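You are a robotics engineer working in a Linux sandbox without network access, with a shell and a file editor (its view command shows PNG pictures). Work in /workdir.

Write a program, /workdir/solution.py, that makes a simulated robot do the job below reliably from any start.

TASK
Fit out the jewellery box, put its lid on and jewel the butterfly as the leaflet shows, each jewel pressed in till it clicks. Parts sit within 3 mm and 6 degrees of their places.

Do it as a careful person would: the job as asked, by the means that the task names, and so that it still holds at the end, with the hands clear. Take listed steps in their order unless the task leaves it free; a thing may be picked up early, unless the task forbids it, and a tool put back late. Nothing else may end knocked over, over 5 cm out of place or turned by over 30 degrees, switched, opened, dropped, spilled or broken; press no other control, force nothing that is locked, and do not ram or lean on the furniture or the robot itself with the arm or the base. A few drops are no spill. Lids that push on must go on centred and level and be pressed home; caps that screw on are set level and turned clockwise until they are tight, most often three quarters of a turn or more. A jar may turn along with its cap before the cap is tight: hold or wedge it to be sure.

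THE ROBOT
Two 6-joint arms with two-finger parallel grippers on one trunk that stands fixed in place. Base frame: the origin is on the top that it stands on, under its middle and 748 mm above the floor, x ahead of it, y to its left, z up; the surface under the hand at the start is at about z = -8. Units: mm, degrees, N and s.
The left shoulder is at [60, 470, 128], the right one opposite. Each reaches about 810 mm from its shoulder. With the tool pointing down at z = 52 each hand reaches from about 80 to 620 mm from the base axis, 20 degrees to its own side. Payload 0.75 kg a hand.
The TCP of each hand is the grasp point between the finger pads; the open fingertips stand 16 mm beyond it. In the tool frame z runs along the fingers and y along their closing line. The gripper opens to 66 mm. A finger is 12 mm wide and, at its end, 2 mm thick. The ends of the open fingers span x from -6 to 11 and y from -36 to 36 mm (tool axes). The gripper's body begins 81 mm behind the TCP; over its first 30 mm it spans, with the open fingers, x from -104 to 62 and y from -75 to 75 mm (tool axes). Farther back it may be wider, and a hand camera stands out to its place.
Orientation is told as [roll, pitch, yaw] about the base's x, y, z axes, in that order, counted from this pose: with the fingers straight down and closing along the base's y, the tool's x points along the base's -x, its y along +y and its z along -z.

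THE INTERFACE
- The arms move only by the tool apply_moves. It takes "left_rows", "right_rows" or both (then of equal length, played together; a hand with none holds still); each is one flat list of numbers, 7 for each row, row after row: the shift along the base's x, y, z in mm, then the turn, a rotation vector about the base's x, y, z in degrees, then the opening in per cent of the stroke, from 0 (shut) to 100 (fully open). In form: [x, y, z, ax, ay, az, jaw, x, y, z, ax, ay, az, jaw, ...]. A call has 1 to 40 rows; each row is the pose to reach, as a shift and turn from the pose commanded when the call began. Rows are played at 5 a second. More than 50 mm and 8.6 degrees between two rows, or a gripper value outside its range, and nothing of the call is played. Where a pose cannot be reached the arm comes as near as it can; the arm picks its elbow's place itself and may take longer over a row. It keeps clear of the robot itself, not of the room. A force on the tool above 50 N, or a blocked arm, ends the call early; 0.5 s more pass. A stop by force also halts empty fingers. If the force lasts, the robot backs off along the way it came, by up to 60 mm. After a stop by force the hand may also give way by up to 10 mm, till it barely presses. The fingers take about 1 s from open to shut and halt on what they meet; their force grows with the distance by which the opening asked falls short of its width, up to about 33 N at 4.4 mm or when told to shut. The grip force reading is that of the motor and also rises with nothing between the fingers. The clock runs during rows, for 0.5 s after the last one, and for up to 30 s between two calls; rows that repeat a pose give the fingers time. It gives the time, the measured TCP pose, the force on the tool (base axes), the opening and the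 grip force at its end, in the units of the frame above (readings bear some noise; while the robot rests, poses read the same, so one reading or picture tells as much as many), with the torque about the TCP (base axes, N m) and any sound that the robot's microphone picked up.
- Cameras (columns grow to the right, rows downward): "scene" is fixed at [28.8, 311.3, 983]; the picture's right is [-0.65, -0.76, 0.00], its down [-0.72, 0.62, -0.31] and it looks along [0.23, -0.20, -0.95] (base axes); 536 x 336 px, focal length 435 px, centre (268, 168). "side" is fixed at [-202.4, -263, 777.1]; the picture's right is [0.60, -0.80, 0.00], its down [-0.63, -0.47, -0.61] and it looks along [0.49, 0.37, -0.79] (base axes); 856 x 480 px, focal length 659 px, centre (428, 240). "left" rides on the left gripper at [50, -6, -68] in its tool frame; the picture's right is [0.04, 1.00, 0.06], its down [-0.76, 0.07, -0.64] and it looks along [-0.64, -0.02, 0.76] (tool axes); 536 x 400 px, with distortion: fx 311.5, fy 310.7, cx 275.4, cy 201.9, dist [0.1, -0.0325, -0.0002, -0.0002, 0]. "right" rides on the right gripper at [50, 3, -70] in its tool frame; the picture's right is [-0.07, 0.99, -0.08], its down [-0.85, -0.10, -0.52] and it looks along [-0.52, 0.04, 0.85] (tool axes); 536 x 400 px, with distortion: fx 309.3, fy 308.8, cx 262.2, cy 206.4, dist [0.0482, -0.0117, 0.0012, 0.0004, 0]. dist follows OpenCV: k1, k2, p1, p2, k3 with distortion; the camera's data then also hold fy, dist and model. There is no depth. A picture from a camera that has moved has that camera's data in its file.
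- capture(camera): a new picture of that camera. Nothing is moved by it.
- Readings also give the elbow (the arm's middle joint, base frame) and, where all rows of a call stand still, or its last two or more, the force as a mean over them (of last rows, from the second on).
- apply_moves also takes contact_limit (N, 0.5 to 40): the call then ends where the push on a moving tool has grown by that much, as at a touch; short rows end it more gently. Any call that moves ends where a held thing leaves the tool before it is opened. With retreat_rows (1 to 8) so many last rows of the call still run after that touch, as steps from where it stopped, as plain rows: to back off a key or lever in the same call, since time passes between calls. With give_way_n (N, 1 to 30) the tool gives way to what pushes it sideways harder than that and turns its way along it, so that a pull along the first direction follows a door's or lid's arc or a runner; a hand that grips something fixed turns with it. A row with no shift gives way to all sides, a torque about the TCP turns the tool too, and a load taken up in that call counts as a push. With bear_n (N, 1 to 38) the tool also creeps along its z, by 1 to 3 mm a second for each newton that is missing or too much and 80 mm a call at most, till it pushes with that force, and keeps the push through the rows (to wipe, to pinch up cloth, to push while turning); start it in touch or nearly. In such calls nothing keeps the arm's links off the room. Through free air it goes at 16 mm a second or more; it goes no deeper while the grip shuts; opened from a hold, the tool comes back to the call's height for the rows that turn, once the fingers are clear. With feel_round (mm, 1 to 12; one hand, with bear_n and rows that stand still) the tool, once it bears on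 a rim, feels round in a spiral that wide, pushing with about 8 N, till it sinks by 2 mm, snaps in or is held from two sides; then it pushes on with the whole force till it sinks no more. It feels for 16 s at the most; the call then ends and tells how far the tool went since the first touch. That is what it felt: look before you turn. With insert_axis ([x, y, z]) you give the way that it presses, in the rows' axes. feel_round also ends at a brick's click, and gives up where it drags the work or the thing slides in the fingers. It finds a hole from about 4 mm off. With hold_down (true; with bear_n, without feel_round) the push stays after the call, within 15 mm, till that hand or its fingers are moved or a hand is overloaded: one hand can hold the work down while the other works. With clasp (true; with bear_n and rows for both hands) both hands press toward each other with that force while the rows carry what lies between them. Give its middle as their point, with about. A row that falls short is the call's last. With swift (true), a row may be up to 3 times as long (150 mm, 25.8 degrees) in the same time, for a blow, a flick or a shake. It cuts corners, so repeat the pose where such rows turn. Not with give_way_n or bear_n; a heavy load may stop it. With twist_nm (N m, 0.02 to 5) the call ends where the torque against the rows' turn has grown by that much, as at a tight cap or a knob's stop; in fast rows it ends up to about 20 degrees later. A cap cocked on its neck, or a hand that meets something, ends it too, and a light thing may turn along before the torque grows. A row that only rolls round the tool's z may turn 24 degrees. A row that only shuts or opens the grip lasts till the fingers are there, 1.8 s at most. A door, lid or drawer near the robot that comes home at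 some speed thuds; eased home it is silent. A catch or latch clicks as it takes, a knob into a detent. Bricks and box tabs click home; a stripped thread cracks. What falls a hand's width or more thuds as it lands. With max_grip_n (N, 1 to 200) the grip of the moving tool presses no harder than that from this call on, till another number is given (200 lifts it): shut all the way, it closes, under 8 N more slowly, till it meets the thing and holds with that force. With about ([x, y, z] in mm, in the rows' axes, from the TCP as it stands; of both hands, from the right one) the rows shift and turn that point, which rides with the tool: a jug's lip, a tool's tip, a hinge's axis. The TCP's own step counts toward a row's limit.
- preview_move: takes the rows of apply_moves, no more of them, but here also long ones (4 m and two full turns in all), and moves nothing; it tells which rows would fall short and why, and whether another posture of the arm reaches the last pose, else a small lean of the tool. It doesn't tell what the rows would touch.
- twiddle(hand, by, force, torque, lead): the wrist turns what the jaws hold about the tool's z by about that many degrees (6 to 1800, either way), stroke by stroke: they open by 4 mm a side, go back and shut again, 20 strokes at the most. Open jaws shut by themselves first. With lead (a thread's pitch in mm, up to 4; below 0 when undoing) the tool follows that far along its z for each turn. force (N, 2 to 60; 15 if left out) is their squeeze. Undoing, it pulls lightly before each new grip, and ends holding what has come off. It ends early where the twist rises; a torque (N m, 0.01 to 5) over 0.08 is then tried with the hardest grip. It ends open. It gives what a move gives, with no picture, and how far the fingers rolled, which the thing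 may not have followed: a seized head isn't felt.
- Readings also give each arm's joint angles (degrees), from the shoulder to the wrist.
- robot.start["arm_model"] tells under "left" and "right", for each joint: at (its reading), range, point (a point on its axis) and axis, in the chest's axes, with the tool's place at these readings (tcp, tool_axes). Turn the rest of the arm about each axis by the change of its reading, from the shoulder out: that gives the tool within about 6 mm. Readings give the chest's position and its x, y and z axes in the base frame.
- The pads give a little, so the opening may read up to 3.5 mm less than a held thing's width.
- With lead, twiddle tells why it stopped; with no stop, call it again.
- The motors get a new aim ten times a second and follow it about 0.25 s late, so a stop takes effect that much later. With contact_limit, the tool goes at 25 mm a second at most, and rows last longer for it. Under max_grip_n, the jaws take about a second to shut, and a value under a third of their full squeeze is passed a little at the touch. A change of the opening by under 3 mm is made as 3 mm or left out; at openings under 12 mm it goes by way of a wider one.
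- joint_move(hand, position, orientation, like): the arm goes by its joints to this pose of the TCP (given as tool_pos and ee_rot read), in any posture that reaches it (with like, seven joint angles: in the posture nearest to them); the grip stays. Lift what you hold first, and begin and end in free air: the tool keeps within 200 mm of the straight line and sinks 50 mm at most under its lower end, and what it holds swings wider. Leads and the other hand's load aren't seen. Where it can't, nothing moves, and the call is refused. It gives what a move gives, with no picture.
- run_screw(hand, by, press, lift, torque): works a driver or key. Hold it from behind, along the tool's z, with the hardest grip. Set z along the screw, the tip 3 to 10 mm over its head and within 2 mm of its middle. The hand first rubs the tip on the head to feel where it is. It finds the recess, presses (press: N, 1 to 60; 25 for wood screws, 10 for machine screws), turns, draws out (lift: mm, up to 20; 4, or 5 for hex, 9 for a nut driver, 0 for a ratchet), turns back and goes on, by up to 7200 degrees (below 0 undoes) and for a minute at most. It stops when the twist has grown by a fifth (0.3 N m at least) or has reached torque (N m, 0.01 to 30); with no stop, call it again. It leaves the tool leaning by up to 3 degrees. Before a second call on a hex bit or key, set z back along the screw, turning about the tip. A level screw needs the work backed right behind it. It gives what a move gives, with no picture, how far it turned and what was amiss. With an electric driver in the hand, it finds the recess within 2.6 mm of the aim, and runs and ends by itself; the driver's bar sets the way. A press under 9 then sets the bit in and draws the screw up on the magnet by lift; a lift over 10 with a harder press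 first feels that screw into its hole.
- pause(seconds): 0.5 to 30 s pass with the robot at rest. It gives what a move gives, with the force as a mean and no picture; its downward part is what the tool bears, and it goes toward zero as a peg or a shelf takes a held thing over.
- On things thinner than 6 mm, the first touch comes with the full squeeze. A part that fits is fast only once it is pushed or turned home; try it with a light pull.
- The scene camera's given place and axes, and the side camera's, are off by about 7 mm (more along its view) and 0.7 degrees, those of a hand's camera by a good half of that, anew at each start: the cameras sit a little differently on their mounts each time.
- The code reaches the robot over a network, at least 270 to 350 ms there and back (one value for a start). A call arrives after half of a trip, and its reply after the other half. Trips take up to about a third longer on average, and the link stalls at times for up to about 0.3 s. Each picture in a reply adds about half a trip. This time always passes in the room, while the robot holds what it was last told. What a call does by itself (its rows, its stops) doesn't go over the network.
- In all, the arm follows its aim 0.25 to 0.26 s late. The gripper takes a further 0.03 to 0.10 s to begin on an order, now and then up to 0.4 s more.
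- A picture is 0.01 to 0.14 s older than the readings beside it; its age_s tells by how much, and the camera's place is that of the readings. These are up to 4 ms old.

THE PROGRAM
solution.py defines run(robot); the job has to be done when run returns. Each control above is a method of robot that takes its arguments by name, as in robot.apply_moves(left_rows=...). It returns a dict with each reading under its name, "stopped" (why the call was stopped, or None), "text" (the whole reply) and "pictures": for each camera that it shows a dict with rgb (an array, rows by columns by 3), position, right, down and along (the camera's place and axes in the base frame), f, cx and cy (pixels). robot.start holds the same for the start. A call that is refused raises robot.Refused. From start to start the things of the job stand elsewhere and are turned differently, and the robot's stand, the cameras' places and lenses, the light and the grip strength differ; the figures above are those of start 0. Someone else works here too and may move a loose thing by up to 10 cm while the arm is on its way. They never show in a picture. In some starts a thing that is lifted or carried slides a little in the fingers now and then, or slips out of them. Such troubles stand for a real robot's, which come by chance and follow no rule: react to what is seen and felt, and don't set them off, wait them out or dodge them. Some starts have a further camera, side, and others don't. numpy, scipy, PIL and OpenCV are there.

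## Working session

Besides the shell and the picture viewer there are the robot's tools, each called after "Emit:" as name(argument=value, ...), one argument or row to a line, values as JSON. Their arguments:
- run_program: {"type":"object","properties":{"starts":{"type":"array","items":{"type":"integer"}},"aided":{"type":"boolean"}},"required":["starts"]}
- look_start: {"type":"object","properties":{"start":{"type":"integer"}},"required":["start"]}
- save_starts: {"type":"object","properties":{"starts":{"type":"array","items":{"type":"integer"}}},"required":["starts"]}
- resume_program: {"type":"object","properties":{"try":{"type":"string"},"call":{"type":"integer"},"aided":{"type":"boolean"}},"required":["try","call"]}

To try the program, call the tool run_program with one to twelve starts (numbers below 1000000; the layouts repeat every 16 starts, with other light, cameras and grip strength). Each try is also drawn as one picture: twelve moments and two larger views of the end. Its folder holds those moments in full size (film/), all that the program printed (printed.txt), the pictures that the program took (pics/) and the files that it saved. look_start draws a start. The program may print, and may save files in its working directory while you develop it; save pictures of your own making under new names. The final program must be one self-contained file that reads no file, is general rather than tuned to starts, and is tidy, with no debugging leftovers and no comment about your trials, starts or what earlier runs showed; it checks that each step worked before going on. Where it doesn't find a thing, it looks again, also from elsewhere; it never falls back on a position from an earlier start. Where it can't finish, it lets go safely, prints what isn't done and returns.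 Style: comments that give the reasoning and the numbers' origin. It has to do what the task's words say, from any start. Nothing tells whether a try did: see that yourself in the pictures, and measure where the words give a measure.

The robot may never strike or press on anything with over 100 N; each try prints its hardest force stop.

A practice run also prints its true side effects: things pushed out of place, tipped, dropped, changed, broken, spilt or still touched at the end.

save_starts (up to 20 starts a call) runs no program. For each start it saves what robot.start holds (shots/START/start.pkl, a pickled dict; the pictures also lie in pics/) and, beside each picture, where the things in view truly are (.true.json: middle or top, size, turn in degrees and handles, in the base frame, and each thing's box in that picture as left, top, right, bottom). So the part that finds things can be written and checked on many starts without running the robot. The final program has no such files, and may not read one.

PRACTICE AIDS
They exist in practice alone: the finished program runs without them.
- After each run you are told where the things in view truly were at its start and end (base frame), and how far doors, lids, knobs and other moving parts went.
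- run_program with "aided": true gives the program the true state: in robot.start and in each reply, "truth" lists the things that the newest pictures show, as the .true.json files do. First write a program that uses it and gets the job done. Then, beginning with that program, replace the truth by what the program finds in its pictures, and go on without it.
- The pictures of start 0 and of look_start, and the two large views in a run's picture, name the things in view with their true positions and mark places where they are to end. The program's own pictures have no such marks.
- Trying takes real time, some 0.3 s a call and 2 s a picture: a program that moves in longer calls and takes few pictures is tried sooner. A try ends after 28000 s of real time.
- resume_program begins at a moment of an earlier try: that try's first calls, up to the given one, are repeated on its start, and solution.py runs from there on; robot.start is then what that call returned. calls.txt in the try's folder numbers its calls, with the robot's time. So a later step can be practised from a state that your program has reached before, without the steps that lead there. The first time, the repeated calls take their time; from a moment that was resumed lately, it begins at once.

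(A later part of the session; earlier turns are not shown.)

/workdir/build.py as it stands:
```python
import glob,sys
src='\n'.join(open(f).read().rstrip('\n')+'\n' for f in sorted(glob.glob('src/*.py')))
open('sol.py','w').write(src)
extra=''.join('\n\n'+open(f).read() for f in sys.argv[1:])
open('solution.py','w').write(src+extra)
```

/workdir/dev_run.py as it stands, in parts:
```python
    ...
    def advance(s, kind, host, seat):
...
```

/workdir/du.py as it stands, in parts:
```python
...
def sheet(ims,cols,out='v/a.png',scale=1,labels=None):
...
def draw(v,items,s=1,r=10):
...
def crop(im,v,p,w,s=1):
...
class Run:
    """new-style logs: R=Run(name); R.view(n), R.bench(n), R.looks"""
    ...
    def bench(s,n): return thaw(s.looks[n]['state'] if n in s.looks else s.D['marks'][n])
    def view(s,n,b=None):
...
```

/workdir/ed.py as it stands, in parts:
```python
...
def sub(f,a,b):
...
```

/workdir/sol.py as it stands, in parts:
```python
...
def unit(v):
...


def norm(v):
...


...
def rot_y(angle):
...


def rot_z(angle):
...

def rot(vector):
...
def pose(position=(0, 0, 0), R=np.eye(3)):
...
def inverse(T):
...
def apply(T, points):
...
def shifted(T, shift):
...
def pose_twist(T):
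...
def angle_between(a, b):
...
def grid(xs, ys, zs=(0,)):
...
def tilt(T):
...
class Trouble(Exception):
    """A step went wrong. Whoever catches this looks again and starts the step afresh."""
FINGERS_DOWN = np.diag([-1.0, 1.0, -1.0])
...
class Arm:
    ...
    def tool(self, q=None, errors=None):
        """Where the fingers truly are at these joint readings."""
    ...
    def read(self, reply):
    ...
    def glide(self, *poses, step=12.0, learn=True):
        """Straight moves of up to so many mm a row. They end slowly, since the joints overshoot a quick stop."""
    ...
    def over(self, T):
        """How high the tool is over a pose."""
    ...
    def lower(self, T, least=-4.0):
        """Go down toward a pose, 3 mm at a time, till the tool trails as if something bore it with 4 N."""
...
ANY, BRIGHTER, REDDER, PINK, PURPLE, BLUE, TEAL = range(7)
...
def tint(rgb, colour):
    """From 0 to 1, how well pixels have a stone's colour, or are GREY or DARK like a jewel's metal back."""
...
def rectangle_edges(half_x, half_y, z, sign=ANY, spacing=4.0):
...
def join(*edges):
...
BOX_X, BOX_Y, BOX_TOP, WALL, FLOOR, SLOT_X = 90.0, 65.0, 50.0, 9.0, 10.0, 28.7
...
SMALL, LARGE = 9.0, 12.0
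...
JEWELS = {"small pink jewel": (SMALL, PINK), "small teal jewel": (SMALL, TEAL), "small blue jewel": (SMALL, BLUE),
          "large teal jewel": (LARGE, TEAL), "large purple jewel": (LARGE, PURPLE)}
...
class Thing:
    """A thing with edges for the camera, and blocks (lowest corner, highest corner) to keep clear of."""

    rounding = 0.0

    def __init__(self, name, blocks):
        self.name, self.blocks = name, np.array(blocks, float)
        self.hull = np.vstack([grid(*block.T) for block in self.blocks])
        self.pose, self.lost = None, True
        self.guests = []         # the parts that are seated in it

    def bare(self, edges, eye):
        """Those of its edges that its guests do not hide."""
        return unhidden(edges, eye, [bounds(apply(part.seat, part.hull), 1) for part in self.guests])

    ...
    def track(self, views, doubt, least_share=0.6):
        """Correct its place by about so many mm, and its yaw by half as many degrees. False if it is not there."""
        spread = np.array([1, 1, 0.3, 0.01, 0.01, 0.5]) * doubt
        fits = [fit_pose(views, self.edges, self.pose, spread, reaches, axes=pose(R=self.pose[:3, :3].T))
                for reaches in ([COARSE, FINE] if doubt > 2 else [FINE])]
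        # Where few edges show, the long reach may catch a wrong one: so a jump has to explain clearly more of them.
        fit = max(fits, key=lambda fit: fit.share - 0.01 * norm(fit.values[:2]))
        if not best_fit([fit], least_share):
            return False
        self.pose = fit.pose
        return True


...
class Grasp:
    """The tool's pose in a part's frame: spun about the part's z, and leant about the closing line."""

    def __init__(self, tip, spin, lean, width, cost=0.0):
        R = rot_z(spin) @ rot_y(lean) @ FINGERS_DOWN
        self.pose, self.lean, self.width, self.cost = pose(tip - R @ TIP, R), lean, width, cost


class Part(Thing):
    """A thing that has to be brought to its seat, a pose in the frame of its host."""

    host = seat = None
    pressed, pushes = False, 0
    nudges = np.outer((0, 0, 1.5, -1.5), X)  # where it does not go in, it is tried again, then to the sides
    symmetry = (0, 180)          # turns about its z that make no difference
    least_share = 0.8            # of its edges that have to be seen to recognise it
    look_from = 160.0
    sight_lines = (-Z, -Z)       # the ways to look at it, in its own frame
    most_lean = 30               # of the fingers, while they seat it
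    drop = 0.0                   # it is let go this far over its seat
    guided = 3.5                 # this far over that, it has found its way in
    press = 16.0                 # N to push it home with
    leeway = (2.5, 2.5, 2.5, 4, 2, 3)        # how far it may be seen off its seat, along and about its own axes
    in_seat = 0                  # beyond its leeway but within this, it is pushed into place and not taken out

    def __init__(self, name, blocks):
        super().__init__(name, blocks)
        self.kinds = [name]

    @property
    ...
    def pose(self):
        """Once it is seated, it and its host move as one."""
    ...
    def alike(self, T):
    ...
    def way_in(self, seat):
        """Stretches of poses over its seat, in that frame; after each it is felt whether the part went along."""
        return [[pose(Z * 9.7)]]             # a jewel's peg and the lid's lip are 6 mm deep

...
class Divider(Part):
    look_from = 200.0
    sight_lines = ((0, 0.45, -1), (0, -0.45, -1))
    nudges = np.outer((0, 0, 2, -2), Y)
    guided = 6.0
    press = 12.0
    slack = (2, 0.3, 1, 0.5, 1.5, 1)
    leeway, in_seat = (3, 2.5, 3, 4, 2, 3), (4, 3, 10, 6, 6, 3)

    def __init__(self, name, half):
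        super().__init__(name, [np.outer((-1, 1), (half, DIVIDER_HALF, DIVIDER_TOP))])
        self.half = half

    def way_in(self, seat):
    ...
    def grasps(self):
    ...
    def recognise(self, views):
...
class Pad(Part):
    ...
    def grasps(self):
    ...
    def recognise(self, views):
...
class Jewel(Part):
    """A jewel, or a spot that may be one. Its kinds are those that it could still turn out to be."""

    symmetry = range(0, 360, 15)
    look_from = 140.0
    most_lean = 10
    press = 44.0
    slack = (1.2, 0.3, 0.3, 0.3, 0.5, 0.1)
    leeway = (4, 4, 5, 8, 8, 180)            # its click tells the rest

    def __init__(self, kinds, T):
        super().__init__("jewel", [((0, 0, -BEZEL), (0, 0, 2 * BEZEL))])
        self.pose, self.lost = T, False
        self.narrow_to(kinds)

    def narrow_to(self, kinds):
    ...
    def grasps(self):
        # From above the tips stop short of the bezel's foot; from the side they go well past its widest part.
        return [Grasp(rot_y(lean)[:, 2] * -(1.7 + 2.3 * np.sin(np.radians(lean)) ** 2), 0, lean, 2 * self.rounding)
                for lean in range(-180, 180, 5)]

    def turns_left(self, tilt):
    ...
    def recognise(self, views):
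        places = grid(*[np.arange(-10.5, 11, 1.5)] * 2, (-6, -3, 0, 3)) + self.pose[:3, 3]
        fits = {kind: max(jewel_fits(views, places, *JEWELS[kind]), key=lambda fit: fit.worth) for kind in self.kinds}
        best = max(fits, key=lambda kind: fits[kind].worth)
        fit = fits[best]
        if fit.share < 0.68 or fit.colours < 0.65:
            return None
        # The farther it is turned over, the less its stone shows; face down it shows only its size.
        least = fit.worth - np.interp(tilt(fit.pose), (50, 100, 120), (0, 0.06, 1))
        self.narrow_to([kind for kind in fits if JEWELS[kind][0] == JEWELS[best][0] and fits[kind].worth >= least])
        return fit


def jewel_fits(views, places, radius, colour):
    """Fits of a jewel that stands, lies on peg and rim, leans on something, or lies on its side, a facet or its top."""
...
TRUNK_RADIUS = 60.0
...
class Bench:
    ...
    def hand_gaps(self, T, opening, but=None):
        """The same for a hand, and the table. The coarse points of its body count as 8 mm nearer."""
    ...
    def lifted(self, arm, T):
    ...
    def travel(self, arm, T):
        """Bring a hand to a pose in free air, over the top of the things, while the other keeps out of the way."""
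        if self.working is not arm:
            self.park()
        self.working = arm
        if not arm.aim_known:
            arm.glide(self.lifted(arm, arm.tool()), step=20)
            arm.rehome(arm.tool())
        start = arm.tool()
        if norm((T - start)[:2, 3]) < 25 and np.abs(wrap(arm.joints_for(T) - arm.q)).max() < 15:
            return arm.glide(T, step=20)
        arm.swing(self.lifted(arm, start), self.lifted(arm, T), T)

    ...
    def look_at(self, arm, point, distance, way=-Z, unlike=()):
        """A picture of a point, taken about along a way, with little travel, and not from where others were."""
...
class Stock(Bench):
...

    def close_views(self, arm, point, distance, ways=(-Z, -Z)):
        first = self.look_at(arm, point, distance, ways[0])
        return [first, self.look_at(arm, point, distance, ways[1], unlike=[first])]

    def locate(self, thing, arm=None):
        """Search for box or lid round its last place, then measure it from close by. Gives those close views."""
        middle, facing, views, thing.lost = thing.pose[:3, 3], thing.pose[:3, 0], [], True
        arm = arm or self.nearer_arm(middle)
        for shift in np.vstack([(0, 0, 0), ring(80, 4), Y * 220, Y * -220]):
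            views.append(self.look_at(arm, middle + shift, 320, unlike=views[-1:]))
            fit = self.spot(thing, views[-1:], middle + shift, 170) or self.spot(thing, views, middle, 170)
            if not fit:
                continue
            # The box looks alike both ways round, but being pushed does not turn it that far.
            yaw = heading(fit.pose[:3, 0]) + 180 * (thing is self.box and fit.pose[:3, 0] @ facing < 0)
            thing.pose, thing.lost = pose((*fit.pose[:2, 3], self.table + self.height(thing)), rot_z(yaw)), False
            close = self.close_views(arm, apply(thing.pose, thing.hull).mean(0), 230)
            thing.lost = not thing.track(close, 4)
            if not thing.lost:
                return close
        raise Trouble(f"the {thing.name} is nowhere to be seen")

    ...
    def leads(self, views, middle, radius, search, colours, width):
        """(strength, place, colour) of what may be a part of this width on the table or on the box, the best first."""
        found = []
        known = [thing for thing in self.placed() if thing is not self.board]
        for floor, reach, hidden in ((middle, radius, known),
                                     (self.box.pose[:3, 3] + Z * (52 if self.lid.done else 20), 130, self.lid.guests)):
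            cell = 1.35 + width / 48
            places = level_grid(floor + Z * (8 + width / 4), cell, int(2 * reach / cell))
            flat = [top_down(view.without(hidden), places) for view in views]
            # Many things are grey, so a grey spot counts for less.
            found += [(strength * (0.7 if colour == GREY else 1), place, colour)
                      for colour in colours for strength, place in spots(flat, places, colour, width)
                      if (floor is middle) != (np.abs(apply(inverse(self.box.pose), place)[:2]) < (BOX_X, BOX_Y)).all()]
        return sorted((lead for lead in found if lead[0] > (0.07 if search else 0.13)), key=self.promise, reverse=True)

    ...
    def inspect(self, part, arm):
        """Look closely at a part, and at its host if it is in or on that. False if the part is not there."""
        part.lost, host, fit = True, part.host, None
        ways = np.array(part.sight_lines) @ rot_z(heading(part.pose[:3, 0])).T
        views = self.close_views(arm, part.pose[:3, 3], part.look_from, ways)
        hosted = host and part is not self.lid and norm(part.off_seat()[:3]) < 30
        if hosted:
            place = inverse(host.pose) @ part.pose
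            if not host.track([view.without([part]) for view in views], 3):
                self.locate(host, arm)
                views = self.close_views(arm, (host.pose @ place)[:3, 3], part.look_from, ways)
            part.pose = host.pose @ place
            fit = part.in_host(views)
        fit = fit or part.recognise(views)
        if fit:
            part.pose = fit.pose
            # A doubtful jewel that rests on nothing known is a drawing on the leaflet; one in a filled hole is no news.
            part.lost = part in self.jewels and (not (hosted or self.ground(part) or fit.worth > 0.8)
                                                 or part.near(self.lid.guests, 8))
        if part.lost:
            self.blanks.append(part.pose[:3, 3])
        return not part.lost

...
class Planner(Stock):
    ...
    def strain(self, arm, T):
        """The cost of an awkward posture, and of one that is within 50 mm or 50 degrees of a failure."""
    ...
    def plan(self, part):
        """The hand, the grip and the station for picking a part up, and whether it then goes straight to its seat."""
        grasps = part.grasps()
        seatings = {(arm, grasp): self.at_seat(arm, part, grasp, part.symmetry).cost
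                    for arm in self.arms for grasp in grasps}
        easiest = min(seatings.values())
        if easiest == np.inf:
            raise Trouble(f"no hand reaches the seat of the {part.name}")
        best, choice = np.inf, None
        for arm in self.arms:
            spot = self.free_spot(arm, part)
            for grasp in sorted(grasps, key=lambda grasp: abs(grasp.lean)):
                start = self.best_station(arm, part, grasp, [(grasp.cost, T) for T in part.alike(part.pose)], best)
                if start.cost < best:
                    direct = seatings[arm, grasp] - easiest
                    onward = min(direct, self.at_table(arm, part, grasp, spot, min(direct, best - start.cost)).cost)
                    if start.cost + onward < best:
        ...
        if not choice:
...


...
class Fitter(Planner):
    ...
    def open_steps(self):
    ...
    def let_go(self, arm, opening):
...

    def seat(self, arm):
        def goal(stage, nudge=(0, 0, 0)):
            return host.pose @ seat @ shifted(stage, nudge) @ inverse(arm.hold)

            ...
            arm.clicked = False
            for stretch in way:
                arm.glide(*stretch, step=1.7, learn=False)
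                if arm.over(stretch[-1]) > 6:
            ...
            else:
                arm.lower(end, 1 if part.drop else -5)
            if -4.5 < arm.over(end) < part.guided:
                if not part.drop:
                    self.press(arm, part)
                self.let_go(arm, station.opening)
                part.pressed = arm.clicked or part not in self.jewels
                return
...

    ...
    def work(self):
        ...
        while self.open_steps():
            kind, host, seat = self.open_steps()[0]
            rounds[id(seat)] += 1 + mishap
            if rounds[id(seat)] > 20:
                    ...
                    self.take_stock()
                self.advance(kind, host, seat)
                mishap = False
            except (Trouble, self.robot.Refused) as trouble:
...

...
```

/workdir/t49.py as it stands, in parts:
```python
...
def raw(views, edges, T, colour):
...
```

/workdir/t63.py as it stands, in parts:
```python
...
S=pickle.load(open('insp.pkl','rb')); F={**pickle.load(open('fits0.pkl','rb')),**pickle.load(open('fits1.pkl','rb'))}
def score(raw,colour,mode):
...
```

```bash
cd /workdir && export OMP_NUM_THREADS=1 && cat > t79.py <<'E'
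exec(open('t63.py').read().split('for mode in (0,1,2,4)')[0])
exec(open('t49.py').read().split("S=pickle")[0])
R=Run('025_start74'); b=R.bench(498); V=[R.view(n,b) for n in (496,498)]
for v in V: v.rgb*=np.float32(b.right.gains)
places = grid(*[np.arange(-10.5, 11, 1.5)] * 2, (-6, -3, 0, 3)) + (279.9,-229.3,13.3)
f=max(jewel_fits(V,places,*JEWELS['small pink jewel']),key=lambda f:f.worth)
rgb,signs=raw(V,partial(jewel_edges,SMALL,PINK),f.pose,PINK); t=tint(np.float32(rgb),PINK)
print('metal',np.percentile(t[1][signs==ANY],[10,30,50,70,90,100]),'stone',np.sort(t.max(0)[signs!=ANY]))
print('cloth',tint(V[0].rgb[230:240,180:190],PINK).mean())
out=[]
for i,fits in sorted(F.items()):
    s=S[i]
    if s['t']: continue
    G=[(f[0],f[1],f[2],score(f[5],JEWELS[f[0]][1],1),f[6],f[3]) for f in fits]
    W=lambda g:g[2]*g[3]**.5*(1 if g[4] else 1.25)
    g=max(G,key=W)
    low=apply(g[1],Jewel([g[0]],g[1]).hull)[:,2].min()-s['table']
    if g[2]>0.6: out.append('sh %.2f col %.2f w %.2f found %d %s t%d low %.0f at %s %s'%(g[2],g[3],W(g),g[5],g[0],tilt(g[1]),low,g[1][:2,3].round(),s['r']))
print(sum(S[i]['t'] is None for i in F)); print('\n'.join(sorted(out)[::-1][:30]))
out=[]
for i,fits in sorted(F.items()):
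    s=S[i]
    if not s['t'] or norm((s['t']['centre']-s['pose'][:3,3])[:2])>13: continue
    G=[(f[0],f[1],f[2],score(f[5],JEWELS[f[0]][1],1),f[6],f[3]) for f in fits]; g=max(G,key=W)
    out.append('w %.2f sh %.2f col %.2f found %d %s t%d %s'%(W(g),g[2],g[3],g[5],g[0],tilt(g[1]),s['r']))
print(len(out)); print('\n'.join(sorted(out)[:12]))
E
python3 t79.py
```

```text
metal [0.   0.02 0.1  0.34 0.38 0.43] stone [0.   0.   0.   0.   0.   0.   0.   0.   0.   0.   0.   0.   0.   0.   0.   0.   0.   0.   0.   0.   0.   0.   0.   0.   0.   0.   0.   0.   0.01 0.03 0.03 0.05 0.07 0.09 0.09 0.11 0.13 0.14 0.17
 0.19]
cloth 0.521028
382
sh 1.00 col 0.99 w 1.24 found 99 small blue jewel t0 low 54 at [248.  -7.] 022_start67
sh 1.00 col 0.99 w 1.00 found 152 large teal jewel t177 low 0 at [ 290. -132.] 022_start67
sh 0.99 col 0.99 w 1.23 found 90 small teal jewel t0 low 3 at [ 284. -304.] 022_start67
sh 0.99 col 0.99 w 1.23 found 89 small blue jewel t0 low 6 at [ 287. -345.] 022_start67
sh 0.98 col 0.99 w 1.22 found 89 small teal jewel t0 low 53 at [266.  29.] 022_start67
sh 0.98 col 0.99 w 1.22 found 89 small teal jewel t0 low 4 at [ 238. -266.] 022_start67
sh 0.98 col 0.87 w 1.14 found 90 small blue jewel t0 low 9 at [ 273. -179.] 022_start67
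sh 0.97 col 0.99 w 1.20 found 89 small teal jewel t0 low 53 at [311.  50.] 022_start67
sh 0.97 col 0.99 w 1.20 found 89 small blue jewel t0 low 55 at [353.  43.] 022_start67
sh 0.97 col 0.99 w 1.20 found 85 small pink jewel t0 low 54 at [331.  21.] 022_start67
sh 0.96 col 0.99 w 1.20 found 120 large teal jewel t0 low 53 at [256. -35.] 022_start67
sh 0.96 col 0.99 w 1.19 found 97 small pink jewel t0 low 54 at [277.  -4.] 022_start67
sh 0.93 col 0.98 w 1.15 found 116 large teal jewel t0 low 4 at [ 279. -262.] 022_start67
sh 0.92 col 0.97 w 1.13 found 115 large teal jewel t0 low 4 at [ 280. -262.] 022_start67
sh 0.84 col 0.78 w 0.74 found 106 small pink jewel t179 low 11 at [435. 177.] 023_start74
sh 0.80 col 0.68 w 0.66 found 128 large teal jewel t127 low 9 at [ 495. -121.] 024_start85
sh 0.78 col 0.63 w 0.62 found 98 small pink jewel t179 low 3 at [499.  67.] 021_start59
sh 0.75 col 0.76 w 0.66 found 95 small pink jewel t131 low 10 at [498. 210.] 023_start74
sh 0.73 col 0.81 w 0.66 found 93 small teal jewel t136 low 8 at [415.  23.] 023_start74
sh 0.73 col 0.46 w 0.50 found 92 small pink jewel t133 low 10 at [511.  90.] 020_start41
sh 0.72 col 0.99 w 0.72 found 91 small pink jewel t134 low 10 at [500. 200.] 023_start74
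sh 0.72 col 0.65 w 0.58 found 109 large teal jewel t141 low 7 at [542. 215.] 021_start59
sh 0.70 col 0.75 w 0.60 found 88 small pink jewel t179 low 12 at [418.  30.] 024_start74
sh 0.69 col 0.99 w 0.68 found 87 small pink jewel t134 low 8 at [ 6. -1.] 024_start74
sh 0.69 col 0.81 w 0.62 found 87 small pink jewel t128 low 8 at [414.  22.] 023_start74
sh 0.69 col 0.43 w 0.45 found 87 small pink jewel t129 low 10 at [504.  13.] 024_start91
sh 0.68 col 0.80 w 0.61 found 86 small pink jewel t179 low 9 at [416.  29.] 023_start74
sh 0.67 col 0.99 w 0.67 found 89 small teal jewel t72 low 4 at [443. -28.] 024_start106
sh 0.67 col 0.84 w 0.61 found 98 small blue jewel t125 low 11 at [491. 196.] 023_start74
sh 0.67 col 0.77 w 0.59 found 84 small pink jewel t139 low 10 at [455. 175.] 024_start90
206
w 0.64 sh 0.72 col 0.79 found 127 small blue jewel t88 021_start62
w 0.66 sh 0.72 col 0.84 found 101 small teal jewel t126 024_start74
w 0.67 sh 0.74 col 0.84 found 145 large purple jewel t94 022_start54
w 0.67 sh 0.77 col 0.75 found 121 small pink jewel t120 023_start74
w 0.69 sh 0.75 col 0.85 found 131 small pink jewel t92 024_start102
w 0.70 sh 0.74 col 0.89 found 160 large purple jewel t93 023_start86
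w 0.72 sh 0.74 col 0.94 found 131 small pink jewel t93 022_start57
w 0.74 sh 0.82 col 0.81 found 146 small pink jewel t91 024_start97
w 0.75 sh 0.86 col 0.75 found 170 large purple jewel t93 021_start38
w 0.77 sh 0.86 col 0.80 found 126 small blue jewel t130 023_start41
w 0.79 sh 0.81 col 0.96 found 130 small pink jewel t92 023_start57
w 0.79 sh 0.85 col 0.85 found 123 small pink jewel t126 021_start41
```

```bash
cd /workdir && export OMP_NUM_THREADS=1 && cat > t80.py <<'E'
exec(open('t63.py').read().split('for mode in (0,1,2,4)')[0])
out=[]
W=lambda g:g[2]*g[3]**.5*(1 if g[4] else 1.25)
for i,fits in sorted(F.items()):
    s=S[i]
    if s['t'] or s['r']=='022_start67': continue
    G=[(f[0],f[1],f[2],score(f[5],JEWELS[f[0]][1],1),f[6],f[3]) for f in fits]
    g=max(G,key=W)
    low=apply(g[1],Jewel([g[0]],g[1]).hull)[:,2].min()-s['table']
    if g[1][0,3]<410 or abs(low)<5: out.append('sh %.2f col %.2f w %.2f found %d %s t%d low %.0f at %s %s'%(g[2],g[3],W(g),g[5],g[0],tilt(g[1]),low,g[1][:2,3].round(),s['r']))
print(len(out)); print('\n'.join(sorted(out)[::-1][:16]))
P=np.array([s['t']['centre'] for s in S if s['t']]); print(P.min(0),P.max(0),norm(P[:,:2]).min())
E
python3 t80.py
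```

```text
286
sh 0.78 col 0.63 w 0.62 found 98 small pink jewel t179 low 3 at [499.  67.] 021_start59
sh 0.69 col 0.99 w 0.68 found 87 small pink jewel t134 low 8 at [ 6. -1.] 024_start74
sh 0.67 col 0.99 w 0.67 found 89 small teal jewel t72 low 4 at [443. -28.] 024_start106
sh 0.67 col 0.62 w 0.53 found 103 large teal jewel t121 low 4 at [544.  46.] 024_start91
sh 0.66 col 0.99 w 0.66 found 83 small pink jewel t179 low 4 at [567. 192.] 024_start102
sh 0.66 col 0.78 w 0.58 found 100 large teal jewel t135 low 4 at [551.   6.] 024_start91
sh 0.66 col 0.73 w 0.57 found 101 large purple jewel t140 low -2 at [427.  10.] 024_start74
sh 0.65 col 0.78 w 0.58 found 99 large teal jewel t94 low 5 at [ 540. -130.] 024_start85
sh 0.64 col 0.74 w 0.55 found 98 large teal jewel t93 low -0 at [519. 145.] 020_start41
sh 0.64 col 0.73 w 0.55 found 98 large purple jewel t140 low 3 at [ 550. -171.] 024_start92
sh 0.64 col 0.70 w 0.54 found 98 large teal jewel t91 low 5 at [515. 143.] 020_start41
sh 0.63 col 0.99 w 0.63 found 80 small pink jewel t179 low 10 at [ 2. -7.] 024_start91
sh 0.63 col 0.68 w 0.52 found 96 large teal jewel t92 low -2 at [472.  16.] 023_start74
sh 0.62 col 0.99 w 0.62 found 95 large teal jewel t179 low -1 at [329. -46.] 023_start74
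sh 0.62 col 0.99 w 0.62 found 78 small pink jewel t179 low -2 at [329. -55.] 024_start91
sh 0.62 col 0.88 w 0.58 found 87 small pink jewel t92 low 12 at [ 7. -4.] 024_start91
[  54. -345.    1.] [456. 371.  67.] 90.0
```

```bash
cd /workdir && export OMP_NUM_THREADS=1 && cat > t81.py <<'E'
from du import *; from sol import *
R=Run('025_start142'); b=R.bench(548); p=[j for j in b.jewels if j.host and not j.done and not j.lost and j.pose[2,3]>40][0]
print(pose_twist(inverse(b.lid.pose)@p.pose), (inverse(b.lid.pose)@p.pose)[:3,2])
O=[]
for g in p.grasps():
    for T in p.alike(p.pose):
        H=T@g.pose
        if b.strain(b.left,H)<np.inf:
            O.append((round(b.hand_gaps(H,g.width+5,p).min(),1),g.lean,round(angle_between(H[:3,2],-Z)),round(angle_between(H[:3,1],Z)),round(b.strain(b.left,H))))
print(sorted(O)[::-1][:10])
E
python3 t81.py
```

```text
[-17.21  -4.56   7.78 -26.15  41.56  60.78] [0.31 0.66 0.69]
[(np.float64(8.1), 40, 22, 111, 14), (np.float64(8.0), 35, 23, 111, 14), (np.float64(7.8), 45, 22, 111, 14), (np.float64(7.8), -45, 22, 69, 14), (np.float64(7.6), 30, 25, 111, 15), (np.float64(7.5), -40, 22, 69, 14), (np.float64(7.5), -50, 23, 69, 14), (np.float64(7.4), 50, 23, 111, 14), (np.float64(7.3), -55, 25, 69, 15), (np.float64(7.0), 25, 27, 111, 15)]
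```

```bash
cd /workdir && export OMP_NUM_THREADS=1 && sed -i 's/^O=\[\]/O=[]; b.lid.lost=False/; s/round(b.hand_gaps(H,g.width+5,p).min(),1)/round(float(b.hand_gaps(H,g.width+5,p).min()),1)/' t81.py && python3 t81.py; cat > t82.py <<'E'
from du import *; from sol import *
R=Run('025_start142'); ims=[]
for n in (543,545,548,550,552,554):
    b=R.bench(n); v=R.view(n,b); c=apply(b.lid.pose,(0,-3,10)); w=110*v.focal[0]/norm(c-v.pose[:3,3])
    P=np.vstack([rectangle_edges(9,33,z)[0]+(0,-3,0) for z in (0,23)])
    ims.append(cv2.resize(crop(draw(v,[(b.lid.pose,P)],3,16),v,c,w,3),(420,420)))
sheet(ims,3)
E
python3 t82.py
```

```text
[-17.21  -4.56   7.78 -26.15  41.56  60.78] [0.31 0.66 0.69]
[(-5.2, 80, 42, 69, 24), (-5.2, -80, 42, 111, 24), (-5.3, 75, 38, 69, 18), (-5.3, 60, 27, 69, 15), (-5.3, -75, 38, 111, 18), (-5.4, 70, 34, 69, 17), (-5.4, 65, 31, 69, 16), (-5.4, 55, 24, 69, 15), (-5.4, -65, 31, 111, 16), (-5.4, -70, 34, 111, 17)]
```

View /workdir/v/a.png

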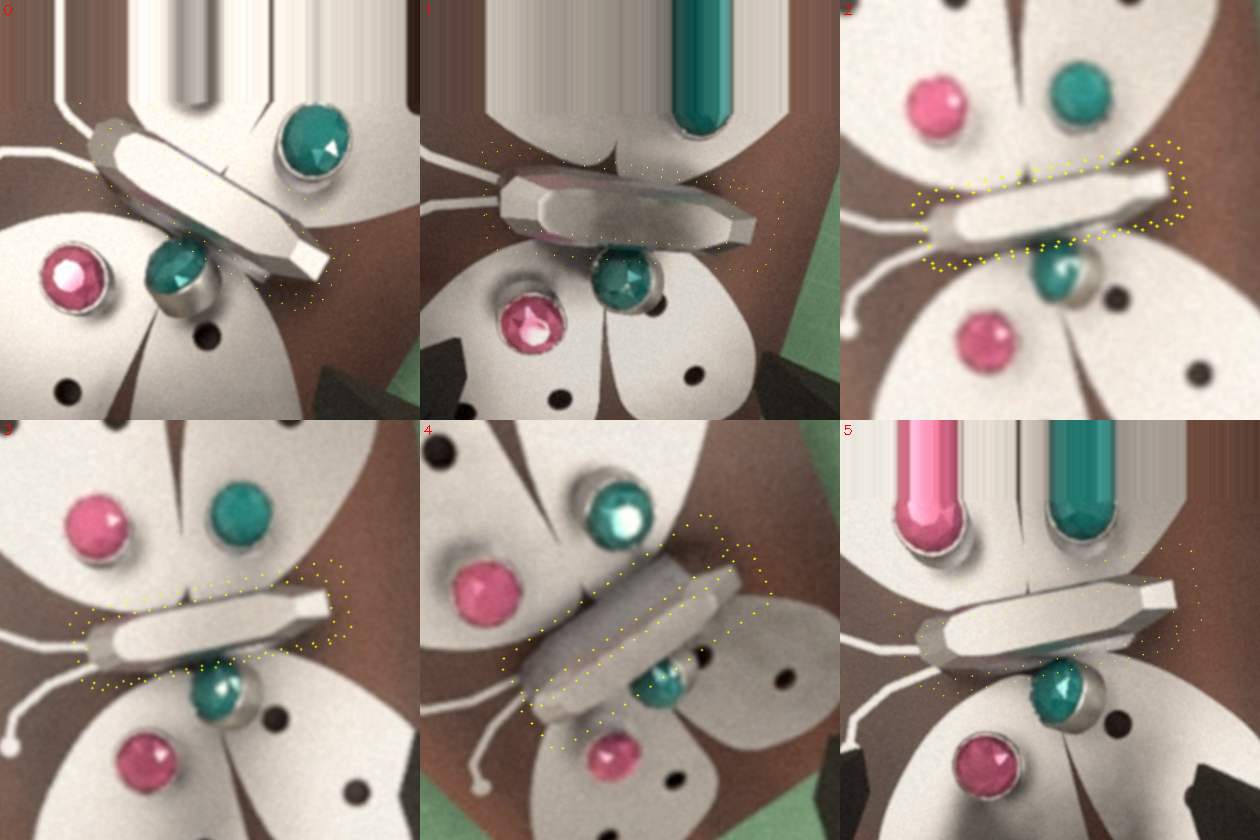

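```bash
cd /workdir && export OMP_NUM_THREADS=1 && cp -r src src_ctx10 && cat ed.py mkres.py dev_run.py upto.py && cat > e1.py <<'E'
from ed import *
# tracking: a jewel's size says nothing of its distance
sub(45,'''    rounding = 0.0

''','''    rounding = 0.0
    height_doubt = 0.3           # against that of its place

''')
sub(45,'np.array([1, 1, 0.3, 0.01, 0.01, 0.5]) * doubt','np.array([1, 1, self.height_doubt, 0.01, 0.01, 0.5]) * doubt')
sub(45,'''    symmetry = range(0, 360, 15)
''','''    symmetry = range(0, 360, 15)
    height_doubt = 0.05          # a quarter of a pixel in its size would already be a millimetre
''')
sub(45,'''    guided = 3.5                 # this far over that, it has found its way in
''','''    guided = (-4.5, 3.5)         # if it stops between these heights over that, it has found its way in
''')
sub(45,'    guided = 6.0\n','    guided = (-4.5, 6)\n')
sub(45,'''    press = 44.0
''','''    guided = (-8, 3.5)
    press = 44.0
''')
sub(45,'''    """The tool's pose in a part's frame: spun about the part's z, and leant about the closing line."""

    def __init__(self, tip, spin, lean, width, cost=0.0):
        R = rot_z(spin) @ rot_y(lean) @ FINGERS_DOWN''','''    """The tool's pose in a part's frame: spun about the part's z, rolled, and leant about the closing line."""

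    def __init__(self, tip, spin, lean, width, cost=0.0, roll=0.0):
        R = rot_z(spin) @ rot(X * roll) @ rot_y(lean) @ FINGERS_DOWN''')
sub(45,'''        return [Grasp(rot_y(lean)[:, 2] * -(1.7 + 2.3 * np.sin(np.radians(lean)) ** 2), 0, lean, 2 * self.rounding)
                for lean in range(-180, 180, 5)]
''','''        found = [Grasp(rot_y(lean)[:, 2] * -(1.7 + 2.3 * np.sin(np.radians(lean)) ** 2), 0, lean, 2 * self.rounding)
                 for lean in range(-180, 180, 5)]
        # If one of its sides is hard against something, it can still be pinched between its peg and its rim or top.
        for roll, lean in itertools.product((45, -45, 90, -90), range(-180, 180, 15)):
            _, across, up = (rot(X * roll) @ rot_y(lean)).T
            low, high = np.sort(self.hull @ across)[[0, -1]]
            found.append(Grasp(across * (low + high) / 2 - 6.5 * up, 0, lean, high - low, 40, roll))
        return found
''')
sub(70,'key=lambda grasp: abs(grasp.lean))','key=lambda grasp: (grasp.cost, abs(grasp.lean)))')
sub(45,'''        if fit.share < 0.68 or fit.colours < 0.65:
            return None
''','''        # Wood and cloth fit up to 0.62 of the edges, a jewel from 0.72 on. On a facet it shows only a sliver of colour.
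        self.doubtful = fit.share > 0.62
        if fit.share < 0.68 or fit.colours < (0.5 if 100 < tilt(fit.pose) < 150 else 0.65):
            return None
''')
sub(45,'''    pressed, pushes = False, 0
''','''    pressed, pushes, doubtful = False, 0, False
''')
sub(60,'''    def close_views(self, arm, point, distance, ways=(-Z, -Z)):
        first = self.look_at(arm, point, distance, ways[0])
        return [first, self.look_at(arm, point, distance, ways[1], unlike=[first])]''','''    def close_views(self, arm, point, distance, ways=(-Z, -Z), unlike=()):
        first = self.look_at(arm, point, distance, ways[0], unlike)
        return [first, self.look_at(arm, point, distance, ways[1], [*unlike, first])]''')
sub(60,'''        fit = fit or part.recognise(views)
''','''        fit = fit or part.recognise(views)
        if not fit and part.doubtful:
            fit = part.recognise(self.close_views(arm, part.pose[:3, 3], part.look_from, ways, views))
''')
sub(60,'''            # The box looks alike both ways round''','''            if thing is self.lid and fit.pose[2, 3] < self.table + BOX_TOP - 12:        # in case it has come off again
                thing.pressed, self.box.guests = False, [part for part in self.box.guests if part is not thing]
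            # The box looks alike both ways round''')
sub(60,'''        return sorted((lead for lead in found if lead[0] > (0.07 if search else 0.13)), key=self.promise, reverse=True)''',
'''        found = [lead for lead in found if lead[0] > (0.07 if search else 0.13) and norm(lead[1]) > TRUNK_RADIUS + 20]
        return sorted(found, key=self.promise, reverse=True)''')
sub(50,'''            arm.glide(self.lifted(arm, arm.tool()), step=20)
            arm.rehome''','''            # It may have been stopped by the trunk; 190 mm from its axis the hand is free to turn.
            up = self.lifted(arm, arm.tool())
            arm.glide(up, shifted(up, unit(up[:3, 3] * (X + Y)) * max(190 - norm(up[:2, 3]), 0)), step=20)
            arm.rehome''')
sub(45,'''        return [[pose(Z * 9.7)]]             # a jewel's peg and the lid's lip are 6 mm deep''','''        return [[pose(Z * 9.7), pose(Z * 6.7)]]          # a jewel's peg and the lid's lip are 6 mm deep''')
sub(80,'''            for stretch in way:
                arm.glide(*stretch, step=1.7, learn=False)''','''            for stretch in (way[0][1:], *way[1:]):
                arm.glide(*stretch, step=1.7, learn=False)''')
sub(80,'''                arm.lower(end, 1 if part.drop else -5)
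            if -4.5 < arm.over(end) < part.guided:
                if not part.drop:
                    self.press(arm, part)
                self.let_go(arm, station.opening)
''','''                arm.lower(end, 1 if part.drop else part.guided[0] - 0.5)
            if self.gone_in(arm, end, tries):
                self.let_go(arm, station.opening)
''')
sub(80,'''    def seat(self, arm):
''','''    def gone_in(self, arm, end, tries):
        """Whether the load, lowered toward this pose of the hand, has found its seat. If it seems so, it is pressed."""
        part, height = arm.load, arm.over(end)
        guided = part.guided[0] < height < part.guided[1] or arm.clicked
        if guided and not part.drop:
            self.press(arm, part)
        if not guided or arm.clicked or part not in self.jewels:
            return guided
        # A jewel that has not clicked is either a tight fit, or its peg stands beside the hole.
        if arm.over(end) < height - 2.5:
            raise Trouble("the jewel has given way in the fingers")
        return height < 2 or tries > 0

    def seat(self, arm):
''')
sub(80,'''            kind, host, seat = self.open_steps()[0]
''','''            _, host, seat = self.open_steps()[0]
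''')
sub(80,'self.advance(kind, host, seat)\n                mishap','self.advance(*self.open_steps()[0])\n                mishap')
E
python3 e1.py && grep -h "heard" runs/02[3-5]_*/notes.txt | cut -d' ' -f3- | sort | uniq -c; python3 - <<'E'
import glob
for f in glob.glob('/workdir/runs/02[2-5]_*/notes.txt'):
    step=''
    for l in open(f):
        if '=====' in l: step=l
        if 'heard' in l and 'jewel' not in step: print(f,l.strip(),step.strip())
E
```

```text
import glob
def sub(f,a,b):
    f=glob.glob('src/%s*'%f)[0] if isinstance(f,int) else f
    s=open(f).read(); assert s.count(a)==1,(f,a,s.count(a)); open(f,'w').write(s.replace(a,b))
def redo(f,name,new,nth=0):
    """replace a whole def/class (by its header text) with new text"""
    f=glob.glob('src/%s*'%f)[0] if isinstance(f,int) else f
    L=open(f).read().split('\n'); i=[k for k,l in enumerate(L) if l.strip().startswith(('def %s('%name,'class %s('%name,'class %s:'%name))][nth]
    ind=len(L[i])-len(L[i].lstrip()); j=i+1
    while j<len(L) and (not L[j].strip() or len(L[j])-len(L[j].lstrip())>ind): j+=1
    if new:
        while not L[j-1].strip(): j-=1
    open(f,'w').write('\n'.join(L[:i]+(new.strip('\n').split('\n') if new else [])+L[j:]))
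# mkres.py run call -> res.py holding the state at that mark or look
import sys,pickle,zlib,base64
D=pickle.load(open(f'runs/{sys.argv[1]}/log.pkl','rb')); n=int(sys.argv[2])
st=D['marks'].get(n) or [l for l in D['log'] if l['n']==n][0]['state']
open('res.py','w').write('RESUME = %d, %r\n'%(n,base64.b64encode(zlib.compress(st))))
def run(robot):
    b = begin(robot)
    _advance = Fitter.advance; last = [None]
    class Enough(BaseException): pass
    def advance(s, kind, host, seat):
        k = [x[2] is seat for x in s.steps].index(True)
        if k >= globals().get('UPTO', 99): raise Enough
        if last[0] is None: note('table', b.table, b.left.errors, b.right.errors, where(b.box), tru(b.box))
        if k != last[0]: mark(b); note('=====', k, kind)
        last[0] = k
        return _advance(s, kind, host, seat)
    Fitter.advance = advance
    try:
        try: b.work()
        except Enough: pass
        b.withdraw()
    except Exception: traceback.print_exc(file=sys.stdout)
    print('done', len(b.box.guests) + len(b.lid.guests), 'calls', SPY.n, 'cpu %.0f' % time.process_time())
    dump(b)
UPTO = 5
      2 heard: pop
    312 heard: snap
```

```bash
cd /workdir && export OMP_NUM_THREADS=1 && python3 mkres.py 025_start142 545 && echo "UPTO = 10" > upto.py && python3 build.py dev_log.py res.py upto.py dev_run.py && cat > t81.py <<'E'
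from du import *; from sol import *; import time
R=Run('025_start142'); b=R.bench(548); p=[j for j in b.jewels if j.host and not j.done and not j.lost and j.pose[2,3]>40][0]; b.lid.lost=False
t=time.time(); a,g,s,d=b.plan(p); print(a.name,g.lean,g.width,g.cost,s.cost,s.opening,d,time.time()-t,(s.pose@g.pose))
E
python3 t81.py; awk 'length>120' src/*
```

```text
left 30 18.837324650809627 40 130.3654463527202 23.837324650809627 False 2.167595624923706 [[  0.    -1.     0.04 266.77]
 [ -0.99  -0.01  -0.15 259.79]
 [  0.15  -0.04  -0.99  74.32]
 [  0.     0.     0.     1.  ]]
```

Emit:
resume_program(
  try="025_start142",
  call=545,
  aided=true,
)

```text
start 142: the program ran to its end; ended at 1640 s after 163 calls; force stops 0; side effects: none; picture: runs/026_start142/film.png
truly, at the start (base frame, mm): walnut jewellery box middle [274.0, 239.0, 22.0], turned -85.0 degrees; butterfly lid middle [312.0, 539.0, 15.0], turned -177.0 degrees; long divider middle [289.0, -22.0, 22.0], turned 84.0 degrees; short divider middle [334.0, 8.0, 22.0], turned 86.0 degrees; short divider middle [353.0, 13.0, 22.0], turned 84.0 degrees; purple ring pad middle [348.0, -121.0, 23.0], turned -148.0 degrees; large teal jewel middle [210.0, 70.0, 12.0], turned -63.0 degrees; large teal jewel middle [243.0, -18.0, 12.0], turned -89.0 degrees; small pink jewel middle [202.0, -13.0, 12.0], turned -6.0 degrees; small pink jewel middle [263.0, 110.0, 7.0], turned -6.0 degrees; small blue jewel middle [239.0, -59.0, 12.0], turned 144.0 degrees; small blue jewel middle [291.0, -133.0, 5.0], turned -82.0 degrees; large purple jewel middle [203.0, -129.0, 7.0], turned -109.0 degrees; large purple jewel middle [248.0, 24.0, 12.0], turned -10.0 degrees; small teal jewel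 middle [197.0, -55.0, 12.0], turned -147.0 degrees; small teal jewel middle [206.0, 29.0, 12.0], turned 38.0 degrees
truly, at the end (base frame, mm): walnut jewellery box middle [274.0, 238.0, 22.0], turned -85.0 degrees; butterfly lid middle [274.0, 237.0, 59.0], turned -85.0 degrees; long divider middle [274.0, 238.0, 21.0], turned -85.0 degrees; short divider middle [271.0, 267.0, 21.0], turned -175.0 degrees; short divider middle [276.0, 208.0, 21.0], turned 5.0 degrees; purple ring pad middle [246.0, 237.0, 22.0], turned 96.0 degrees; large teal jewel middle [209.0, 71.0, 12.0], turned -63.0 degrees; large teal jewel middle [242.0, -17.0, 12.0], turned -89.0 degrees; small pink jewel middle [291.0, 269.0, 61.0], turned 135.0 degrees; small pink jewel middle [296.0, 209.0, 61.0], turned -16.0 degrees; small blue jewel middle [289.0, 180.0, 61.0], turned 179.0 degrees; small blue jewel middle [291.0, -133.0, 5.0], turned -82.0 degrees; large purple jewel middle [203.0, -129.0, 7.0], turned -109.0 degrees; large purple jewel middle [247.0, 25.0, 12.0], turned -11.0 degrees; small teal jewel middle [255.0, 261.0, 61.0], turned 168.0 degrees; small teal jewel middle [260.0, 210.0, 61.0], turned 14.0 degrees
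done 10 calls 708 cpu 27
```

```bash
cd /workdir && cut -c1-170 runs/026_start142/notes.txt | grep -v "track lid\|MARK" | head -60; python3 build.py dev_log.py dev_run.py
```

```text
545 0s table -2.98 [-0.1  0.1 -0.1  0.1  0.4  5.7  0.4  1.8  0.4 -0.  -0.1  0.   1.2  0.1 -0.2  0.1  0.1 -0.1] [-1.   0.7 -1.1  4.2  1.5 -0.8 -0.1 -2.3 -0.   0.7  0.1 -0.
545 0s ===== 8 small teal jewel
553 1286s inspect left FAILED ['small tea', 'large tea'] [523.9 217.   13. ] y0 t0 TRUE small pin [296 209  61] y-15 t0 
570 1320s take_stock board [271.  -17.9  -1.8] y-96 t0 [241 -14]1 [211  72]1 [247  27]1 [ 203 -129]1 [239 -57]1 [ 290 -133]1 [568 243]1 [ 314 -253]1 [457 165]1 [271 258]2
575 1332s in_host 1.00/396 [-0.9  0.4  0.  -0.   0.   0.2]
575 1332s inspect left True ['small tea'] [267.9 255.8  66.4] y-0 t45 TRUE small tea [267 254  65] y75 t43 off [13.9 -5.8  4.2  9.6 43.5  3.7]
575 1332s plan left lean 30 at [-3.2 -4.1 -3.9] cost 127.88 open 28.84 VIA TABLE 2.9s
579 1347s track jewel 3 True 0.71/40 [-0.3  0.  -0.   0.   0.  -0.2]
581 1350s track jewel 1 True 0.77/46 [-0.1  0.3 -0.  -0.   0.   0.1]
584 1358s lower from [ 1.3 -0.9  0.6] to [ 1.3 -0.9  0.6] push 5.30
586 1360s check_hold gap 17.70 0.65/26 [-0.1  0.3 -0.   0.   0.  -0. ] UNSEEN slid [-0.9  0.   0. ] [ 0.  -0.2  0. ] TRUE small tea [267 254  65] y75 t43
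589 1368s check_hold gap 17.70 0.88/35 [-0.   0.5  0.   0.   0.  -0. ]  slid [-0.9  0.5  0.1] [ 0.  -0.2 -0. ] TRUE small tea [148 239  31] y25 t49
593 1375s lower from [ 0.8 -0.4  5.4] to [0.3 1.1 0.1] push 21.40
602 1397s inspect left True ['small tea'] [149.9 239.2   6.2] y-80 t44 TRUE small tea [150 238   5] y25 t43 
602 1397s plan left lean -40 at [ 1.7  0.  -2. ] cost 4.14 open 28.00 VIA TABLE 2.6s
606 1411s track jewel 3 True 0.92/61 [ 0.6  0.  -0.   0.   0.   0.4]
608 1414s track jewel 1 True 0.81/57 [ 0.2  0.  -0.   0.  -0.  -0.1]
611 1422s lower from [-0.   0.7  0.4] to [-0.   0.7  0.4] push 5.30
613 1424s check_hold gap 16.30 0.63/29 [-0.1 -0.  -0.   0.   0.  -0. ] UNSEEN slid [-0.1  0.   0. ] [ 0. -0.  0.] TRUE small tea [150 238   5] y26 t43
616 1433s check_hold gap 16.30 0.63/29 [-0.3  0.  -0.   0.1 -0.1 -0. ] UNSEEN slid [-0.1  0.   0. ] [ 0. -0.  0.] TRUE small tea [151 236  33] y90 t2
620 1440s lower from [-0.2 -0.3  6.6] to [-1.4  1.9  0.7] push 12.40
629 1464s inspect left True ['small tea'] [151.3 237.1   7.3] y-0 t0 TRUE small tea [152 236   7] y89 t0 
629 1464s plan left lean 0 at [ 0.   0.  -1.7] cost 0.00 open 28.00 direct 0.9s
633 1479s track jewel 3 True 0.96/48 [ 1.2  0.9 -0.  -0.   0.   0. ]
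635 1482s track jewel 1 True 0.89/32 [ 0.1  0.  -0.  -0.   0.  -0. ]
638 1490s lower from [-1.  -0.5  1.2] to [-1.  -0.5  1.2] push 5.10
640 1492s check_hold gap 16.00 0.95/21 [ 0.3  0.1 -0.  -0.   0.1  0. ]  slid [1.2 0.1 0.9] [-0.   0.3  0. ] TRUE small tea [152 236   7] y89 t0
643 1500s check_hold gap 16.00 0.95/21 [ 0.   0.  -0.2  0.  -0.   0. ]  slid [1.3 0.1 0.8] [0.  0.3 0. ] TRUE small tea [257 259 117] y169 t0
645 1503s check_hold gap 16.00 1.00/22 [ 0.  -0.1  0.1  0.   0.1 -0. ]  slid [1.3 0.  0.8] [0.  0.4 0. ] TRUE small tea [255 261  78] y169 t0
652 1516s lower from [0.7 0.5 8. ] to [ 0.1  0.4 -0. ] push 12.50
654 1519s heard: snap
656 1522s press push 12.90 off [-0.2  0.1 -0.8] clicks 1
663 1534s in_host 0.86/78 [-0.6 -0.4 -1.4  0.  -0.  -0. ]
663 1534s inspect left True ['small tea'] [255.  264.2  60.7] y-85 t0 TRUE small tea [255 261  61] y168 t0 off [-0.6 -0.4 -1.4  0.  -0.  -0. ]
663 1534s ===== 9 small blue jewel
667 1542s inspect left True ['small blu'] [236.6 -57.1  13.1] y-0 t0 TRUE small blu [238 -59  12] y144 t0 
667 1542s plan left lean 0 at [ 0.   0.  -1.7] cost 8.87 open 28.00 direct 1.9s
672 1564s track jewel 3 True 0.92/45 [ 1.7  0.6  0.   0.   0.  -0. ]
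674 1567s track jewel 1 True 0.71/42 [-0.4 -0.5  0.   0.   0.   0. ]
681 1586s lower from [ 1.2 -0.   1.2] to [ 1.2 -0.   1.2] push 4.10
683 1587s check_hold gap 16.00 0.90/18 [ 0.4  0.1  0.   0.  -0.  -0. ]  slid [-0.7  0.1  0.6] [ 0. -0. -0.] TRUE small blu [238 -59  12] y144 t0
686 1594s check_hold gap 16.00 0.95/20 [ 0.   0.   0.1 -0.  -0.   0. ]  slid [-0.7  0.1  0.8] [-0.  -0.1 -0. ] TRUE small blu [291 181 118] y179 t0
688 1598s check_hold gap 16.00 0.95/20 [ 0.  -0.   0.1  0.   0.1  0. ]  slid [-0.6  0.1  0.9] [ 0. -0. -0.] TRUE small blu [290 181  79] y179 t0
697 1616s heard: snap
697 1616s lower from [-0.3 -0.5  6.7] to [ 0.1 -0.4 -1. ] push 17.70
699 1619s press push 11.70 off [ 0.3  0.3 -1.1] clicks 1
706 1632s in_host 0.88/80 [ 0.3 -0.2 -0.6 -0.  -0.  -0. ]
706 1632s inspect left True ['small blu'] [288.6 181.7  61.6] y-85 t0 TRUE small blu [289 180  61] y179 t0 off [ 0.3 -0.2 -0.6 -0.  -0.  -0. ]
```

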